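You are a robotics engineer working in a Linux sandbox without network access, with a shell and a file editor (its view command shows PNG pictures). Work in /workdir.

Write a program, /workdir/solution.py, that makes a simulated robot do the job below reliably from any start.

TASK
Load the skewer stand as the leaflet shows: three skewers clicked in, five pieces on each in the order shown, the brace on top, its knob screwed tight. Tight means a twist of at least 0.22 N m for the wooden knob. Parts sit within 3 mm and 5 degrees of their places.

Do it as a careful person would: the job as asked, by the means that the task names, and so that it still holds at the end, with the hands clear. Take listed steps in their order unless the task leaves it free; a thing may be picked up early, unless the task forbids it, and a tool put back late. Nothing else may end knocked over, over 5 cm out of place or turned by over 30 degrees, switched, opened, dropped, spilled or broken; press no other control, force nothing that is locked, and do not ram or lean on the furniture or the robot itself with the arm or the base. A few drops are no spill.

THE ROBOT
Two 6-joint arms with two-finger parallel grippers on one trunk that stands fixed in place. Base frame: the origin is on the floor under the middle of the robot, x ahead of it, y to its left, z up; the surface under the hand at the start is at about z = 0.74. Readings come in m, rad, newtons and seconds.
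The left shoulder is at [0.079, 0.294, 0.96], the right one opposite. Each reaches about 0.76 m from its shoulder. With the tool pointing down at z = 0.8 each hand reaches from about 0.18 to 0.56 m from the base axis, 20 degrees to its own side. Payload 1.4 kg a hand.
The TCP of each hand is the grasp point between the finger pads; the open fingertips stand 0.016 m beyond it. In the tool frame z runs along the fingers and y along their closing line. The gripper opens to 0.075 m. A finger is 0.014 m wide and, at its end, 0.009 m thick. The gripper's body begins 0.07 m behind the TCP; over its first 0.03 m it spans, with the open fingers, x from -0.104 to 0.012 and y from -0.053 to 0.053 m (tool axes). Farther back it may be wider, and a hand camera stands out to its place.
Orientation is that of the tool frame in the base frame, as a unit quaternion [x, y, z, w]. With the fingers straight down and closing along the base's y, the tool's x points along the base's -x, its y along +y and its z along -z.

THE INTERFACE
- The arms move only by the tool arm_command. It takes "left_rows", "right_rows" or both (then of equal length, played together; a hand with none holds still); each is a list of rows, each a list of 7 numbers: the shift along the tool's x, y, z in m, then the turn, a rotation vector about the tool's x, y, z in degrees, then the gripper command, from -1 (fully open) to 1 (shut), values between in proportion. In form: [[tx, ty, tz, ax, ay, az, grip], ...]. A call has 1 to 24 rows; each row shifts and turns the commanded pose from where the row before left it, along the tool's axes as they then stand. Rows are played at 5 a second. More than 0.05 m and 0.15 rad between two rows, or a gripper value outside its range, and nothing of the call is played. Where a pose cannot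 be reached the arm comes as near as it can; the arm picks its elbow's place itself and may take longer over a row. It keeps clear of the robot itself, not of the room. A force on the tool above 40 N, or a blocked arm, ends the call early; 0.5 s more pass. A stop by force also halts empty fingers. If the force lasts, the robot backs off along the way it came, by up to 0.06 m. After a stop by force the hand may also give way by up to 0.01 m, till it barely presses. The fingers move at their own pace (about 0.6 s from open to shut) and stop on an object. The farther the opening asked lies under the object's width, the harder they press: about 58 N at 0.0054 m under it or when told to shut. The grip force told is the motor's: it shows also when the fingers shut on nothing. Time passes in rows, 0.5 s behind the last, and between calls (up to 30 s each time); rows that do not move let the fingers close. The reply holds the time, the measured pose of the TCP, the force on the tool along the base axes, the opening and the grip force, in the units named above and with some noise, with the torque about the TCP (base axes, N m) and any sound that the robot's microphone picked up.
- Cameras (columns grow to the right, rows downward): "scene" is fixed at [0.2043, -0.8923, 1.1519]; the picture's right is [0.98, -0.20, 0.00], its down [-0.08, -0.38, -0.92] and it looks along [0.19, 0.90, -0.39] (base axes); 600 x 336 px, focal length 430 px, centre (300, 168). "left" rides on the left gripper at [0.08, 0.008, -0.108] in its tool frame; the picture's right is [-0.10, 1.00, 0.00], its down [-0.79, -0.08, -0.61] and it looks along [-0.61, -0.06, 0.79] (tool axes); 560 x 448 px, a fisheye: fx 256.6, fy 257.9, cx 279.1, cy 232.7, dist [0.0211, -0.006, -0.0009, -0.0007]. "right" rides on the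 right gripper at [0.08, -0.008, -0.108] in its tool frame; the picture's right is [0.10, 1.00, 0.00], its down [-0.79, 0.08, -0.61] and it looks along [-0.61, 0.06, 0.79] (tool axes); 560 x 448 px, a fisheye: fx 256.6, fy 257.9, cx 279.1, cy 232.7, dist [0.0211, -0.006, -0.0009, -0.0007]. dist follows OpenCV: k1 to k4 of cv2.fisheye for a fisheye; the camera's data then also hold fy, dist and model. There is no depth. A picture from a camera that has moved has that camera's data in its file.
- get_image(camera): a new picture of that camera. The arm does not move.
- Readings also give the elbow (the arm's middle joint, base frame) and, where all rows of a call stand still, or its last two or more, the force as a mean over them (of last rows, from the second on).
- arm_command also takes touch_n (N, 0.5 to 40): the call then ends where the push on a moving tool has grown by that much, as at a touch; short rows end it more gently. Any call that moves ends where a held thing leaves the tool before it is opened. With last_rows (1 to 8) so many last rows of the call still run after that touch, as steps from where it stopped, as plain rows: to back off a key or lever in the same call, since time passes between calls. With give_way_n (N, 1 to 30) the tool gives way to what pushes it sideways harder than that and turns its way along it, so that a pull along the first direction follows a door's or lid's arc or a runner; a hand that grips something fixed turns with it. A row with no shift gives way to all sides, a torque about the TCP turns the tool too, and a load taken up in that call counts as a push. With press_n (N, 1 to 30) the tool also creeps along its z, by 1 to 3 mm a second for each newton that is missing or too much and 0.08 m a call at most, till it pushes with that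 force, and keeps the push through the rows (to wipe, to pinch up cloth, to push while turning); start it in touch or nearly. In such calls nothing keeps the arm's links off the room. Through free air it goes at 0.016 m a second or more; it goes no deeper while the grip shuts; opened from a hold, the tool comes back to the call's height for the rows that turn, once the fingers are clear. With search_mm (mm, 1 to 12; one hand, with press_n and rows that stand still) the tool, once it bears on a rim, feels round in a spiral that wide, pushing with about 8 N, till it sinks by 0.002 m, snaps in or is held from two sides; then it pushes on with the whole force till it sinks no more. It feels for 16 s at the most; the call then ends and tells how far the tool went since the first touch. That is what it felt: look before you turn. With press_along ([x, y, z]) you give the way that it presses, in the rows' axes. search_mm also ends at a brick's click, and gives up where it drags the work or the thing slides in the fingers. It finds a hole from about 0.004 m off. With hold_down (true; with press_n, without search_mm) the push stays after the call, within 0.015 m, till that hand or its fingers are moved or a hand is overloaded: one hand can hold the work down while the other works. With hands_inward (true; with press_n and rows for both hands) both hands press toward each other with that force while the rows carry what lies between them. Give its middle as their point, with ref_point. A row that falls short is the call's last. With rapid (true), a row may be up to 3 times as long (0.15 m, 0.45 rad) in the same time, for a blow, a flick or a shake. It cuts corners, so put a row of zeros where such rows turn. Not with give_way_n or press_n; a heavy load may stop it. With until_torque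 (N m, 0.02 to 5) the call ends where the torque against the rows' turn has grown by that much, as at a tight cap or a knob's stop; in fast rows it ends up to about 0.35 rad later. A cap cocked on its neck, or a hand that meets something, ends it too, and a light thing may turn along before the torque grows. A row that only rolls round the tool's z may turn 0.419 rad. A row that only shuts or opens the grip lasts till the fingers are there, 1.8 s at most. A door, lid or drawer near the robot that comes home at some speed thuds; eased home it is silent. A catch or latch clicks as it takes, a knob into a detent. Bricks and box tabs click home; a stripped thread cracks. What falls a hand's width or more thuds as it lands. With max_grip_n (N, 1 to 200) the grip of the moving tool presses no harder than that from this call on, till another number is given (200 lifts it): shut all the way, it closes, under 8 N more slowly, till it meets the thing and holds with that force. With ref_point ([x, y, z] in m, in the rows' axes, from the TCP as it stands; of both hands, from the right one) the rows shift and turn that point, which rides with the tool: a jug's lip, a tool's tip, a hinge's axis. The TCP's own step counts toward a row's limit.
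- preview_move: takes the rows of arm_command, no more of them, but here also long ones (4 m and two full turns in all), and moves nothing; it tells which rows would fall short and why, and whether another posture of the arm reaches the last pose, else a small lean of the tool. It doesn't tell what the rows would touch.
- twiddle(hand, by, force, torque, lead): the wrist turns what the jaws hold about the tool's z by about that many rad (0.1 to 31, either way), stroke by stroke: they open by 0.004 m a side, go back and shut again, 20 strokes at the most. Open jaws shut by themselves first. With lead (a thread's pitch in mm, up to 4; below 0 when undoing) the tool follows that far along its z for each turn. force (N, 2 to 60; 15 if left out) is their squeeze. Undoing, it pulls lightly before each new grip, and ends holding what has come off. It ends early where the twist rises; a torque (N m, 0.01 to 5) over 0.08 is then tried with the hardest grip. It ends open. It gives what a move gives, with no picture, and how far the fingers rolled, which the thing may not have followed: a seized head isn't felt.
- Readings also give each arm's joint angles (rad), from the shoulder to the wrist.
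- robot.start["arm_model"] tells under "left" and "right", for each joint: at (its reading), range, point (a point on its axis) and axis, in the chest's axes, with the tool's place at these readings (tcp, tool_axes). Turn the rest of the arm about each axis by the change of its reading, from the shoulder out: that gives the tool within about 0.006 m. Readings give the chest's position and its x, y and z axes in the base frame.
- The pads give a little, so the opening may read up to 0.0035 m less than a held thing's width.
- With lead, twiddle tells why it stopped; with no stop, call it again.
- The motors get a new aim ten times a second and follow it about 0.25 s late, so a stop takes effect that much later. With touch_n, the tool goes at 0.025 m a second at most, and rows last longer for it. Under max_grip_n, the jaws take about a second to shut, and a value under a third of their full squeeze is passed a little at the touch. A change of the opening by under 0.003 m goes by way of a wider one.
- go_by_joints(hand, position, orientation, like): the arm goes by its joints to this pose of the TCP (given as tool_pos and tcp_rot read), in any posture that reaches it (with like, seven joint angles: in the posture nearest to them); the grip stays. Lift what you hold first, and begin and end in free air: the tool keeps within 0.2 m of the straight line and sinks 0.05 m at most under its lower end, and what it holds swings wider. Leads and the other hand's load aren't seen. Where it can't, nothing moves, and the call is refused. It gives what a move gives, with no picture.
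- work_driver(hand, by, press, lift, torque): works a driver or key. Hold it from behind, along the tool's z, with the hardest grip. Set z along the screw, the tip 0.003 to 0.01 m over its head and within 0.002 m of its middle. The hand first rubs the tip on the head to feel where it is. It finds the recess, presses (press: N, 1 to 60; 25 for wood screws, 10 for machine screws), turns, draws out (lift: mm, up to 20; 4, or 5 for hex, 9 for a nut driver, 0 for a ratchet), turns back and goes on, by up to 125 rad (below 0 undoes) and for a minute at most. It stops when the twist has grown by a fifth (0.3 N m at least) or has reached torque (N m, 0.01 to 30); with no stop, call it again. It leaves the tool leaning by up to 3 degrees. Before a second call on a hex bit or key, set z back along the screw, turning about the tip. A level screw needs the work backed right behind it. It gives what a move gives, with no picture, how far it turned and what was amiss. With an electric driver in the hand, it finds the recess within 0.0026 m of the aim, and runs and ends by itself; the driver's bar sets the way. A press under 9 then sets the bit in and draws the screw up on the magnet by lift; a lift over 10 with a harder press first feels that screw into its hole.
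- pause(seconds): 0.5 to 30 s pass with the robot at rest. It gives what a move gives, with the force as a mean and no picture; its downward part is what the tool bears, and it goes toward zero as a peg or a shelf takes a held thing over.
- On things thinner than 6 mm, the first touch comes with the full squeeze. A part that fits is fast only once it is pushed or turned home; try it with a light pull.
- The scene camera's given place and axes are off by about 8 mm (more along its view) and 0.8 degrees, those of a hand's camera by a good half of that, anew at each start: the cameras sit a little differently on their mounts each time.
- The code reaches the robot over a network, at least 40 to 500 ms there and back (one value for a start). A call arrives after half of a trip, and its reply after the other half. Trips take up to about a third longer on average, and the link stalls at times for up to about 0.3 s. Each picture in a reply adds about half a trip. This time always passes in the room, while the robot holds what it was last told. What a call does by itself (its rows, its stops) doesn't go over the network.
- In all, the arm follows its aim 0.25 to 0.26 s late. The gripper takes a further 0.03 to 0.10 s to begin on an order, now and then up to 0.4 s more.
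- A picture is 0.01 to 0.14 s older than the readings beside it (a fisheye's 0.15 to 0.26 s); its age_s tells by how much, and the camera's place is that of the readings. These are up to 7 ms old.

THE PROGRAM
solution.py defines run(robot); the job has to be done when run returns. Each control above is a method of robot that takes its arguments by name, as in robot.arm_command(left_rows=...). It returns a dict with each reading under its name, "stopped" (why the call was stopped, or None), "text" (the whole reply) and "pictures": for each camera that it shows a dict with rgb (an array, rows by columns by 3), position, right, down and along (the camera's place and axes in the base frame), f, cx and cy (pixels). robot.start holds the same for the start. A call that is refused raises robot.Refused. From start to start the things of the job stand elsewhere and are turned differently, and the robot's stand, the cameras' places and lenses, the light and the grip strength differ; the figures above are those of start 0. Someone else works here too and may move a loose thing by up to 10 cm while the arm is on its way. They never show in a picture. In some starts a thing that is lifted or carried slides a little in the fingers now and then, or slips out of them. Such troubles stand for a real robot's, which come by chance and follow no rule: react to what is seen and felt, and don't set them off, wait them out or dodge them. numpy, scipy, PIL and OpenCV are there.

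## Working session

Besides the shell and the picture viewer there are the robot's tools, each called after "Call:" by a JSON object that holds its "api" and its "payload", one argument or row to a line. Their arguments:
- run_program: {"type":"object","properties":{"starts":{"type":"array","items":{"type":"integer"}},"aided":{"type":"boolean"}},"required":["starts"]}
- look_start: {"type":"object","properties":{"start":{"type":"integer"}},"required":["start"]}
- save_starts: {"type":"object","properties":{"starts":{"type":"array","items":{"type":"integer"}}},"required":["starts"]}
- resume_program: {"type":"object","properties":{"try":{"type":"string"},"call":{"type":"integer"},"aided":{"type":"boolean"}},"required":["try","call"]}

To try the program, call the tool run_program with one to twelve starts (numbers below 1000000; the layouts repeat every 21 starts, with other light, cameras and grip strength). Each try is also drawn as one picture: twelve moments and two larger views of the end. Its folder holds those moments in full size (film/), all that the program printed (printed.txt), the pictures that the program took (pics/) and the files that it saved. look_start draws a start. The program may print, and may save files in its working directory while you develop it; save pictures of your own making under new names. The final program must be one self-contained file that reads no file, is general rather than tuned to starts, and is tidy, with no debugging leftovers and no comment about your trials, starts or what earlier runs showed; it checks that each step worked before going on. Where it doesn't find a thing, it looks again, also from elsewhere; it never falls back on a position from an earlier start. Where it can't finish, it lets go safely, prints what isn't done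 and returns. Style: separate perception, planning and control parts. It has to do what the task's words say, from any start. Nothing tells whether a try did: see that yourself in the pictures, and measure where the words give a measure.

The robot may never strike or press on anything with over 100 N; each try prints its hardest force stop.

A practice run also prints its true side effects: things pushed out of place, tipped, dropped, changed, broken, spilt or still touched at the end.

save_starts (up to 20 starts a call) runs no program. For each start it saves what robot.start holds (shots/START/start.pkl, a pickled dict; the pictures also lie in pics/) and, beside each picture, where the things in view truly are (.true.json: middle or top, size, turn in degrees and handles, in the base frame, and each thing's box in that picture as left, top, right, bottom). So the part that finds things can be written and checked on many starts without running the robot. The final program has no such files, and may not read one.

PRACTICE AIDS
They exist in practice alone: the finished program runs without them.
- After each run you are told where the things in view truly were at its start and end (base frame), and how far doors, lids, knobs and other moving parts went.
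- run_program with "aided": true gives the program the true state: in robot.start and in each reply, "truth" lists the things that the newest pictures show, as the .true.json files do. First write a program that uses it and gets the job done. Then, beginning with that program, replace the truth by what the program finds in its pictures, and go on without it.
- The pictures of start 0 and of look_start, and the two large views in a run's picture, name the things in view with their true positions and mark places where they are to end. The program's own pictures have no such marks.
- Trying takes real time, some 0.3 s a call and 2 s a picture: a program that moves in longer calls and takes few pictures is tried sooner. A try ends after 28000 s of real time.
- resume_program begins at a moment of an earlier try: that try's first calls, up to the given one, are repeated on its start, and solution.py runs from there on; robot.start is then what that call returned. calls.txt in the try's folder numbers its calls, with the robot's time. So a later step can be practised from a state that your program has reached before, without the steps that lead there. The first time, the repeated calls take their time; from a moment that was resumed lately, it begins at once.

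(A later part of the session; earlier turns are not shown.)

```bash
cd /workdir; ls runs | tail -15; ls -la runs/047_start500 runs/047_start502 runs/047_start509
```

```text
046_start2
046_start3
046_start5
047_start500
047_start501
047_start502
047_start503
047_start504
047_start505
047_start506
047_start507
047_start508
047_start509
047_start510
047_start511
runs/047_start500:
total 1708
drwxr-xr-x   4 agent agent    4096 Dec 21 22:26 .
drwxr-xr-x 107 agent agent    4096 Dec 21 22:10 ..
-rw-r--r--   1 agent agent    8680 Jan  1  1970 calls.txt
drwxr-xr-x   2 agent agent    4096 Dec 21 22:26 film
-rw-r--r--   1 agent agent 1544159 Jan  1  1970 film.png
drwxr-xr-x   2 agent agent   12288 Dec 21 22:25 pics
-rw-r--r--   1 agent agent   18850 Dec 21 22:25 printed.txt
-rw-r--r--   1 agent agent  139982 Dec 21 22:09 solution.py

runs/047_start502:
total 119220
drwxr-xr-x   4 agent agent     4096 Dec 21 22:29 .
drwxr-xr-x 107 agent agent     4096 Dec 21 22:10 ..
-rw-r--r--   1 agent agent     9765 Jan  1  1970 calls.txt
drwxr-xr-x   2 agent agent     4096 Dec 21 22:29 film
-rw-r--r--   1 agent agent  1562559 Jan  1  1970 film.png
-rw-r--r--   1 agent agent 19890376 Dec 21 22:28 log_00.pkl
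-rw-r--r--   1 agent agent 11901093 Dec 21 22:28 log_01.pkl
-rw-r--r--   1 agent agent 11184632 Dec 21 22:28 log_02.pkl
-rw-r--r--   1 agent agent 23981462 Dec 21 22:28 log_03.pkl
-rw-r--r--   1 agent agent 25500209 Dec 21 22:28 log_04.pkl
-rw-r--r--   1 agent agent 24746662 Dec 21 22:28 log_05.pkl
-rw-r--r--   1 agent agent  3093236 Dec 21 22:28 log_06.pkl
drwxr-xr-x   2 agent agent    12288 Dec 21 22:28 pics
-rw-r--r--   1 agent agent    18999 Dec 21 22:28 printed.txt
-rw-r--r--   1 agent agent   139982 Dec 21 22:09 solution.py

runs/047_start509:
total 169124
drwxr-xr-x   4 agent agent     4096 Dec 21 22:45 .
drwxr-xr-x 107 agent agent     4096 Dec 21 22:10 ..
-rw-r--r--   1 agent agent    16458 Jan  1  1970 calls.txt
drwxr-xr-x   2 agent agent     4096 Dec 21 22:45 film
-rw-r--r--   1 agent agent  1491631 Jan  1  1970 film.png
-rw-r--r--   1 agent agent 18388529 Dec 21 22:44 log_00.pkl
-rw-r--r--   1 agent agent 14157303 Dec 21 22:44 log_01.pkl
-rw-r--r--   1 agent agent 12697841 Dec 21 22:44 log_02.pkl
-rw-r--r--   1 agent agent 13491269 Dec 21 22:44 log_03.pkl
-rw-r--r--   1 agent agent 14288394 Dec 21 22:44 log_04.pkl
-rw-r--r--   1 agent agent 17324765 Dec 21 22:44 log_05.pkl
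-rw-r--r--   1 agent agent 14358339 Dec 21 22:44 log_06.pkl
-rw-r--r--   1 agent agent 20408367 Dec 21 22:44 log_07.pkl
-rw-r--r--   1 agent agent 25703973 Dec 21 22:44 log_08.pkl
-rw-r--r--   1 agent agent 18261154 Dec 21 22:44 log_09.pkl
-rw-r--r--   1 agent agent  2350663 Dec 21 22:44 log_10.pkl
drwxr-xr-x   2 agent agent    20480 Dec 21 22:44 pics
-rw-r--r--   1 agent agent    29517 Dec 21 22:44 printed.txt
-rw-r--r--   1 agent agent   139982 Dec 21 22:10 solution.py
```

```bash
cd /workdir/dev; cat m7_job.py
```

```text
# ======================================================================================
# The job
# ======================================================================================

# Hand, place, azimuth and tilt (degrees) of the poses from which the table is surveyed.
LOOKOUTS = [("left", 0.28, 0.26, 1.0, -10, 0), ("right", 0.30, -0.40, 0.99, 0, 0), ("right", 0.44, -0.34, 0.98, 20, 12),
            ("right", 0.42, -0.12, 0.99, 45, 15), ("right", 0.30, -0.17, 1.0, 15, 0), ("right", 0.27, -0.27, 0.90, 35, 10),
            ("right", 0.27, -0.42, 0.99, -15, 0), ("left", 0.46, 0.22, 0.98, -10, 15), ("left", 0.48, 0.20, 0.87, -30, 25),
            ("left", 0.31, 0.14, 0.87, -40, 12), ("left", 0.30, 0.10, 0.99, -40, 10), ("left", 0.40, 0.0, 0.99, -45, 22)]
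# Changes of the joint angles by which further rounds see the table from elsewhere.
VARIATIONS = np.array([[0, 0, 0, 0, 0, 0], [0.12, -0.05, 0, -0.2, 0, 0.15], [-0.12, -0.1, -0.1, 0.1, 0, -0.15]])
PARKS = {"left": Pose([0.28, 0.36, 0.99], leaning(0.0, 0.0)), "right": Pose([0.27, -0.42, 0.99], leaning(-15 * DEG, 0.0))}

# How a kind is handled: the grip force, how exactly it is aimed, how far aside it is tried next,
# the force that counts as a touch, and how far beyond its place it is pushed.
Handling = collections.namedtuple("Handling", "grip tolerance aside touch push")
HANDLING = {**{kind: Handling(25, 1.2 * MM, 3 * MM, 9, 0) for kind in PIECES},
            SKEWER: Handling(200, 0.8 * MM, 2.5 * MM, 15, 15 * MM),
            BRACE: Handling(200, 0.6 * MM, 1.2 * MM, 8, 5 * MM),
            KNOB: Handling(200, 0.6 * MM, 1.6 * MM, 8, 4 * MM)}
CLEARANCE = 7 * MM
PITCH = 1.25 * MM
TIGHT = 0.33
PATIENCE = 20
# What the fits raise when a picture shows nothing of what they expect.
MISREADINGS = (ValueError, IndexError, ArithmeticError, cv2.error)


class Setback(Exception):
    """A step that didn't work and has to be begun anew."""


class Surprise(Setback):
    """A setback after which the whole table has to be looked over again."""


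class Job:
    def __init__(self, robot):
        readings = dict(robot.start)
        self.robot = robot  #DEV
        self.hands = {side: Hand(robot, side, readings) for side in ("left", "right")}
        self.kins = {side: hand.kin for side, hand in self.hands.items()}
        self.lookouts = [(self.hands[side], self.kins[side].inverse(Pose(place, leaning(azimuth * DEG, tilt * DEG)))[0])
                         for side, *place, azimuth, tilt in LOOKOUTS]
        self.variations = itertools.cycle(VARIATIONS)
        self.scene, self.tight, self.knocks, self.blanks = None, False, 0, 0

    # ---- The steps in their order ----

    def work(self):
        self.survey()
        self.load_stand()

    def load_stand(self):
        tries = collections.Counter()
        while not self.tight:
            kind = self.scene.next_kind or KNOB
            tries[kind] += 1
            if tries[kind] > PATIENCE:
                raise Setback(f"no headway with the {kind.name}")
            if self.blanks > len(VARIATIONS):
                raise Setback(f"no {kind.name} is to be had")
            if self.knocks > 2:
                raise Setback("something unseen is in the way")
            try:
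                self.advance()
            except Setback as setback:
                print(f"Setback with the {kind.name}: {setback}")
                self.recover(isinstance(setback, Surprise))
            except MISREADINGS as fault:
                import traceback; traceback.print_exc()  #DEV
                print(f"Lost track of the {kind.name}: {fault}")
                self.recover(True)

    def advance(self):
        """Moves one thing, as a rule onto the stand; when all are there, tightens the knob."""
        scene, kind = self.scene, self.scene.next_kind
        hand = next((hand for hand in self.hands.values() if hand.load), None)
        transfer = homing(self.kins, {side: hand.kin for side, hand in self.hands.items() if not hand.load}, scene)
        if transfer:
            self.carry_stand(self.hands[transfer.side], transfer)
        elif hand:
            hand.retries += 1
            again = hand.load.kind is SKEWER and hand.retries % 3
            self.bring(hand, open_goals(scene, kind) if again else table_goals(scene, hand.load.kind))
        elif kind is None:
            self.tighten()
        else:
            transfer = next_transfer(self.kins, scene, kind)
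            self.blanks = 0 if transfer else self.blanks + 1
            if transfer is None:
                raise Surprise("there is no way to take it" if scene.of_kind(kind) else "it isn't to be seen")
            print('[%d %.0fs]' % (self.robot.n, self.hands['left'].readings['clock']), transfer.thing.kind.name, transfer.side, transfer.thing.pose.p / MM, 'to', transfer.end.p / MM, 'cost %.2f' % transfer.cost, 'tilt %.0f hold %.0f' % (angle_between(transfer.grasp.axis, -UP) / DEG, np.arcsin(-transfer.hold.R[2, 0]) / DEG))  #DEV
            self.pick(self.hands[transfer.side], transfer)
            self.bring(self.hands[transfer.side], [transfer.goal])

    def recover(self, look_round):
        """Gets the hands clear after a setback, and forgets a load that has gone."""
        for hand in self.hands.values():
            if hand.load and not hand.grips(hand.load.kind):
                hand.load, look_round = None, True
            for _ in range(6):
                if min(Obstacles(self.scene).arm_gaps(hand.kin, hand.q, hand.spheres())) < 0.01:
                    hand.line(hand.tool.shifted(0.025 * UP), touch_n=15)
        if look_round:
            self.search()

    def finish(self):
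        """Puts down whatever is still held and takes the hands away."""
        for hand in [*self.hands.values()] * 3:
            with contextlib.suppress(Setback):
                if hand.load and hand.grips(hand.load.kind):
                    self.bring(hand, table_goals(self.scene, hand.load.kind))
            with contextlib.suppress(Setback):
                self.park(hand)

    def not_done(self):
        if self.scene is None:
            return ["everything"]
        lacking = [f"{self.scene.lacking(kind)} x {kind.name}" for kind in WANTED if self.scene.lacking(kind)]
        return lacking + ["tightening the knob"] * (not self.tight)

    # ---- Looking ----

    def survey(self):
        """Looks the table over with both hands, and from that finds the cameras' and the arms' errors and the scene."""
        for rounds_left, variation in zip((2, 1, 0), VARIATIONS):
            views = []
            for hand, posture in self.lookouts:
                hand.kin.error = 0 * hand.kin.error
                hand.through([posture + variation / 3])
                views.append(hand.look())
            for hand in self.hands.values():
                own = [view for view in views if view.kin is hand.kin]
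                hand.mount = fit_mount(own)
                for view in own:
                    view.remount(hand.mount)
            stand, boards, steady = calibrate(views)
            if len(boards) == len(BOARD_SIZES) and (steady or not rounds_left):
                self.scene = Scene(views, stand, boards)
                print('survey', self.robot.n, 'stand', stand.p / MM, {k.name: len(self.scene.of_kind(k)) for k in WANTED})  #DEV
                return
        raise Setback("the stand and the boards weren't found")

    def search(self):
        """Looks the table over again, each time from other places, and finds the stand and all loose things anew."""
        views, variation = [], next(self.variations)
        for hand, posture in sorted(self.lookouts, key=lambda lookout: lookout[0].side):
            with contextlib.suppress(Setback):
                hand.opening = hand.opening if hand.load else hand.WIDEST
                self.travel(hand, self.clear_posture(hand, posture + variation))
                self.robot.tag = 'search'  #DEV
                views.append(hand.past_the_load(hand.look()))
        if views:
            self.scene.renew(views)
        print('search', self.robot.n, len(views), {k.name: len(self.scene.of_kind(k)) for k in WANTED})  #DEV

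    def clear_posture(self, hand, posture):
        """The posture, or one a little higher at which the hand is well clear of everything."""
        postures, room = hand.kin.readings_for(hand.kin.true_pose(posture).shifted(np.outer([0, 0.03, 0.06], UP)))
        clear = (room > 0.03) & (np.min(Obstacles(self.scene).arm_gaps(hand.kin, postures, hand.spheres()), 0) > 0.025)
        if not clear.any():
            raise Setback("there is no room to look from there")
        return postures[clear.argmax()]

    def see_stand(self, hand, view):
        stand = self.scene.stand_in(hand.past_the_load(view))
        if stand is None:
            raise Surprise("the stand doesn't show as it should")
        return stand

    def see_load(self, hand, view):
        """Updates how the load sits in the jaws."""
        self.check(hand)
        fit = fit_in_hand(self.scene.past_the_post(view, hand.foot) if hand.load.kind is SKEWER else view, hand.load)
        print('    in hand', (view.tool.inverse().point(fit.pose.p) - hand.load.taken.p) / MM, fit.x[3:] / DEG, 'agree %.2f' % fit.agreement)  #DEV
        if fit.agreement > (0.5 if hand.load.kind is SKEWER else 0.25):
            hand.load.pose = view.tool.inverse() @ fit.pose

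    # ---- Moving ----

    def check(self, hand, stopped=None):
        if hand.load and not hand.grips(hand.load.kind):
            raise Surprise("it slipped out of the jaws")
        if stopped and "passed its limit" in stopped:
            self.knocks += 1
            raise Surprise(stopped)
        if stopped:
            raise Setback(stopped)

    def move(self, hand, posture):
        for margin in (0.028, 0.016, 0.008):
            way = route(hand.kin, hand.q, posture, Obstacles(self.scene), hand.spheres(), margin)
            if way is not None:
                return self.check(hand, hand.through(way, 1.5 * margin))
        raise Setback("no free way")

    def park(self, hand):
        if norm(hand.tool.p - PARKS[hand.side].p) > 0.03:
            self.move(hand, hand.kin.readings_for(PARKS[hand.side])[0])

    def travel(self, hand, posture):
        """Moves a hand through free air, with the other one out of the way."""
        for other in self.hands.values():
            if other is not hand:
                self.park(other)
        self.move(hand, posture)

    # ---- Taking ----

    def pick(self, hand, transfer):
        scene, thing, kind = self.scene, transfer.thing, transfer.thing.kind
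        thing.pose = kind.like(thing.pose, transfer.grasp @ transfer.hold.inverse())
        hold = thing.pose.inverse() @ transfer.grasp
        hand.opening = kind.opening
        scene.tried.append(transfer.grasp)
        self.travel(hand, hand.kin.readings_for(backed_off(transfer.grasp, HOVER))[0])
        self.robot.tag = 'hover ' + kind.name  #DEV
        view = hand.look()
        scene.update(view)
        seen = thing in scene.loose and scene.examine(view, thing)
        if thing not in scene.loose:
            raise Setback("it isn't where it was")
        grasp = thing.pose @ hold
        moved = norm(grasp.p - transfer.grasp.p) > 0.015 or angle_between(grasp.axis, transfer.grasp.axis) > 15 * DEG
        if moved or np.isinf(grasping(hand.kin, Obstacles(scene, [thing]), kind, grasp[None], -LEAST)[0]):
            raise Setback("it lies otherwise than it seemed")
        seen = self.reach(hand, Thing(kind, seen), hold)
        held = hand.tool.inverse() @ seen
        hand.jaws(0, max_grip_n=HANDLING[kind].grip)
        print('    gap %.1f' % (hand.gap / MM), 'held', (held.p - hold.inverse().p) / MM)  #DEV
        if not hand.grips(kind):
            hand.jaws(kind.opening)
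            hand.line(backed_off(hand.tool, HOVER))
            raise Setback("the jaws missed it")
        hand.load, hand.retries = Load(kind, squared(kind, held, hand.gap), bumped=not thing.in_holder), 0
        scene.loose.remove(thing)
        self.check(hand, hand.line(hand.tool.shifted(LIFT * UP)))

    def reach(self, hand, thing, hold):
        """Brings the open jaws round a thing, and returns its pose as seen from there.

        If they are stopped, it tries once more with their wide side farther from the table.
        """
        slack = np.array([6, 6, 12] if thing.fallen else [4, 6, 6]) * MM
        for hold in (hold, hold @ Pose([3 * MM, 0, 0])):
            grasp = thing.pose @ hold
            self.check(hand, hand.line(backed_off(grasp, 0.022)))
            hand.centre(grasp)
            hand.close_in(grasp)
            landed = thing.fallen and hand.read("contact_force")[2] > 4
            self.robot.tag = 'at ' + thing.kind.name  #DEV
            thing = Thing(thing.kind, self.scene.between_jaws(hand.look(), thing))
            grasp = thing.pose @ hold
            print('    short', hand.short_of(grasp) / MM, hand.read('contact_force'))  #DEV
            if hand.short_of(grasp)[2] < slack[2] + 3 * MM:
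                hand.centre(grasp)
                if abs(hand.short_of(grasp)[2]) > 3 * MM and not landed:
                    hand.close_in(grasp)
                    hand.centre(grasp)
                if np.all(abs(hand.short_of(grasp)) < slack):
                    return thing.pose
        hand.line(backed_off(hand.tool, HOVER))
        raise Setback("the jaws don't get round it")

    def carry_stand(self, hand, transfer):
        """Lifts the stand by its stud and sets it down at the transfer's end."""
        print('[%d] carry stand' % self.robot.n, hand.side, self.scene.stand.p / MM, 'to', transfer.end.p / MM, 'turn %.0f' % (turn_vector(transfer.end.R @ self.scene.stand.R.T)[2] / DEG), 'cost %.2f' % transfer.cost, 'tilt %.0f' % (angle_between(transfer.grasp.axis, -UP) / DEG))  #DEV
        hand.opening = STUD.opening
        self.scene.tried.append(transfer.grasp)
        self.travel(hand, hand.kin.readings_for(backed_off(transfer.grasp, HOVER))[0])
        self.robot.tag = 'hover stud'  #DEV
        stand = self.see_stand(hand, hand.look())
        hand.line(stand @ transfer.hold, touch_n=12)
        hand.centre(stand @ transfer.hold)
        hand.jaws(0, max_grip_n=200)
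        print('    gap %.1f' % (hand.gap / MM), 'err', (hand.tool.p - (stand @ transfer.hold).p) / MM, hand.read('contact_force'))  #DEV
        if hand.grips(STUD):
            carry = transfer.end @ self.scene.stand.inverse()
            first, last = hand.tool, carry @ hand.tool
            for stop in (first.shifted(LIFT * UP), last.shifted(LIFT * UP), last):
                hand.line(stop, touching=True)
                print('    carried', (hand.tool.p - stop.p) / MM, hand.read('contact_force'), 'gap %.1f' % (hand.gap / MM))  #DEV
            self.scene = self.scene.with_stand_at(transfer.end)
        hand.jaws(STUD.opening)
        hand.line(backed_off(hand.tool, 0.04))
        self.search()

    # ---- Placing ----

    def bring(self, hand, goals):
        """Takes the load to the best of the goals and leaves it there."""
        kind, obstacles, hold = hand.load.kind, Obstacles(self.scene), hand.load.pose.inverse()
        for least in (LEAST, -2 * LEAST):
            options = [(*(column[0] for column in placing(hand.kin, obstacles, kind, hold[None], goal, least)), goal)
                       for goal in goals]
            first, last, cost, goal = min(options, key=lambda option: option[2], default=(None, None, np.inf, None))
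            if np.isfinite(cost):
                break
        else:
            raise Setback("it can't be put there as it is held")
        self.travel(hand, hand.kin.readings_for(first @ hold)[0])
        if goal.seat is None:
            self.set_down(hand, last)
        else:
            self.fit_on(hand, goal, (last.p - (self.scene.stand @ goal.seat).p)[2])

    def let_go(self, hand):
        kind, hand.load = hand.load.kind, None
        hand.jaws(kind.opening)
        self.check(hand, hand.line(backed_off(hand.tool, 0.04)))

    def set_down(self, hand, pose):
        kind = hand.load.kind
        self.robot.tag = 'set down ' + kind.name  #DEV
        self.see_load(hand, hand.look())
        for _ in range(2):
            if (hand.tool @ hand.load.pose).p[2] > pose.p[2] + 4 * MM:
                hand.line(pose.shifted(-3 * MM * UP) @ hand.load.pose.inverse(), touching=True, touch_n=8)
        self.check(hand)
        print('    set down', ((hand.tool @ hand.load.pose).p - pose.p) / MM)  #DEV
        self.scene.loose.append(Thing(kind, rested(kind, pose)))
        self.let_go(hand)

    def align(self, hand, goal, aside):
        """Sets the load's foot over its mate, or by aside (away from the camera, to its right) beside it; returns that place."""
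        kind = hand.load.kind
        tolerance = HANDLING[kind].tolerance
        for _ in range(5):
            self.robot.tag = 'over ' + kind.name  #DEV
            view = hand.look()
            self.see_load(hand, view)
            if kind not in PIECES and hand.load.askew:
                hand.load = Load(kind, hand.load.pose, bumped=True)
                raise Setback("it sits askew in the jaws")
            seat = self.see_stand(hand, view) @ goal.seat
            ahead = unit((hand.foot - view.pose.p) * [1, 1, 0])
            mouth = seat.point((goal.mouth - goal.seat.p[2]) * UP) + aside @ [ahead, np.cross(ahead, UP)]
            pose, miss = hand.tool @ hand.load.pose, mouth - hand.foot_at(hand.dipped(mouth[2]))
            yaw = bearing(seat.R[:, 0]) if kind is BRACE else None
            print('    miss', miss[:2] / MM, 'height %.1f lean %.1f' % ((hand.foot - mouth)[2] / MM, angle_between(pose.axis, UP) / DEG))  #DEV
            lean = angle_between(pose.axis, UP) > (5 if kind in PIECES else 3) * DEG
            if lean or hand.foot[2] - mouth[2] > 16 * MM or norm(miss[:2]) > 7 * MM:
                if hand.foot[2] < mouth[2] + 2 * MM:
                    hand.line(hand.tool.shifted((mouth[2] + CLEARANCE - hand.foot[2]) * UP))
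                R = turn_onto(pose.axis, UP) @ pose.R
                R = R if yaw is None else about(2, wrap(yaw - bearing(R[:, 0]), kind.symmetry)) @ R
                self.check(hand, hand.line(Pose(mouth + CLEARANCE * UP - kind.foot, R) @ hand.load.pose.inverse()))
                hand.aim_at(mouth, 2 * tolerance, yaw)
            else:
                hand.aim_at(mouth, tolerance, yaw)
                if norm(miss[:2]) < 4 * tolerance:
                    break
        return mouth

    def fit_on(self, hand, goal, rise):
        """Puts the load on its mate, lets go of it at rise above its seat, and sees that it is there."""
        scene, kind = self.scene, hand.load.kind
        depth = goal.mouth - goal.seat.p[2] - kind.foot[2] - rise
        for aside in np.array([(0, 0), (0, 0), (1, 0), (-1, 0), (0, 1), (0, -1), (2, 0), (-2, 0)]) * HANDLING[kind].aside:
            mouth = self.align(hand, goal, aside)
            entered = self.enter(hand, mouth, depth)
            self.check(hand)
            if entered:
                break
            hand.load = Load(kind, hand.load.pose, bumped=True)
            hand.relax()
            hand.line(hand.tool.shifted((mouth[2] + CLEARANCE + 3 * MM - hand.foot[2]) * UP))
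        else:
            raise Setback("it doesn't go on")
        thing = Thing(kind, goal.seat.shifted(rise * UP * (kind is KNOB)))
        scene.fitted.append(thing)
        hand.heard = ""
        self.let_go(hand)
        self.robot.tag = 'done ' + kind.name  #DEV
        if "pop" in hand.heard or not scene.shows(hand.look(), thing):
            scene.fitted.remove(thing)
            if not kind.skin:
                scene.loose.append(Thing(kind, scene.stand @ thing.pose))
            raise Surprise("it didn't stay in its place")

    def enter(self, hand, mouth, depth):
        """Lowers the load onto its mate; returns whether it went on. Friction in the arm may feign a touch."""
        kind, handling = hand.load.kind, HANDLING[hand.load.kind]
        hand.heard = ""
        hand.dip(mouth[2] - 6 * MM, touching=True)
        print('    dipped %.1f' % ((mouth[2] - hand.foot[2]) / MM), 'off', (hand.foot - mouth)[:2] / MM, 'F', hand.read('contact_force'))  #DEV
        if kind is KNOB:
            return self.start_thread(hand, mouth)
        if kind is SKEWER and hand.foot[2] > mouth[2] and hand.read("contact_force")[2] > 3.5:
            return False
        reached = -np.inf
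        for _ in range(4):
            before, force = reached, handling.touch * (1.7 if reached > 7 * MM else 1)
            reached = hand.lower(mouth, depth + handling.push, force)
            if self.is_home(hand, reached - depth) or reached < before + 1.5 * MM:
                break
        threaded = kind in PIECES and reached > kind.height + 4 * MM
        return (threaded or self.is_home(hand, reached - depth)) and norm((hand.foot - mouth)[:2]) < 0.01

    @staticmethod
    def is_home(hand, beyond):
        if hand.load.kind is SKEWER:
            return "snap" in hand.heard or "click" in hand.heard
        return beyond > (-8 * MM if hand.load.kind in PIECES else -3.5 * MM)

    def start_thread(self, hand, mouth):
        """Turns the knob under a light push; returns whether it has sunk onto the stud."""
        before, tool = hand.foot[2], hand.tool.shifted(mouth - (LEAD_IN + 3 * MM) * UP - hand.foot)
        hand.spin(tool, mouth, -110 * DEG, touching=True)
        after = hand.foot[2]
        print('    thread: below mouth %.1f then %.1f' % ((mouth[2] - before) / MM, (mouth[2] - after) / MM), hand.read('contact_force'))  #DEV
        if mouth[2] - after > (3 * MM if before - after > 3.5 * MM else 4.5 * MM):
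            return True
        hand.relax()
        stopped = hand.line(hand.tool.shifted(0.012 * UP), touching=True)
        print('    pulled %.1f' % ((hand.foot[2] - after) / MM), hand.read('contact_force'))  #DEV
        if hand.foot[2] - after < 4.5 * MM and not stopped:
            hand.line(hand.tool.shifted(-MM * UP), touching=True)
            return True
        hand.spin(hand.tool, mouth, 110 * DEG)
        return False

    # ---- Tightening ----

    def tighten(self):
        """Screws the knob down stroke by stroke, and measures the twist that it bears."""
        scene, knob = self.scene, self.scene.fitted[-1]
        planned = (scene.stand @ knob.pose).p
        stroke = best_stroke(self.kins, scene, planned)
        if stroke is None:
            raise Setback("no hand can turn it")
        hand, first, angle = self.hands[stroke[0]], *stroke[1:]
        hand.opening = KNOB.opening
        self.travel(hand, hand.kin.readings_for(first.shifted(0.02 * UP))[0])
        self.robot.tag = 'tighten'  #DEV
        view = hand.look()
        centre = (self.see_stand(hand, view) @ knob.pose).p
        first = first.shifted(centre - planned)
        print('[%d] tighten' % self.robot.n, hand.side, 'angle %.2f tilt %.0f' % (angle, angle_between(first.axis, -UP) / DEG), centre / MM)  #DEV
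        self.check(hand, hand.line(first))
        for _ in range(int(44 / angle) + 1):
            hand.jaws(0, max_grip_n=200)
            if not hand.grips(KNOB):
                scene.fitted.remove(knob)
                break
            sink = np.clip(knob.pose.p[2] + KNOB.foot[2] - BRACE_TOP, 0, PITCH * angle / (2 * np.pi))
            stopped = hand.spin(first, centre, -angle, sink, touching=True, until_torque=0.3)
            print('    stroke', (hand.tool.p - TABLE * UP) / MM, 'F', hand.read('contact_force'), 'M', hand.read('moment'))  #DEV
            first, knob.pose = first.shifted(-sink * UP), knob.pose.shifted(-sink * UP)
            self.tight = bool(stopped) and hand.wind_up(centre, TIGHT) > TIGHT
            if self.tight:
                hand.spin(hand.tool, centre, 0.005)
                break
            hand.jaws(KNOB.opening)
            back = (bearing(first.R[:, 1]) - bearing(hand.tool.R[:, 1]) + 0.3) % (2 * np.pi) - 0.3
            hand.spin(Pose(centre, about(2, -back)) @ first.shifted(-centre), centre, back, stride=0.04)
        hand.jaws(KNOB.opening)
        hand.line(hand.tool.shifted(0.025 * UP))
        self.robot.tag = 'tight'  #DEV
        hand.look()  #DEV
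        if not self.tight:
            raise (Surprise if scene.lacking(KNOB) else Setback)("it doesn't get tight")


def run(robot):
    job = Job(robot)
    try:
        job.work()
    except (Setback, robot.Refused, *MISREADINGS) as trouble:
        import traceback; traceback.print_exc()  #DEV
        print(f"Giving up: {trouble}")
    if job.scene:
        job.finish()
    print("Not done: " + ", ".join(job.not_done()) if job.not_done() else "The stand is loaded and its knob is tight.")
```

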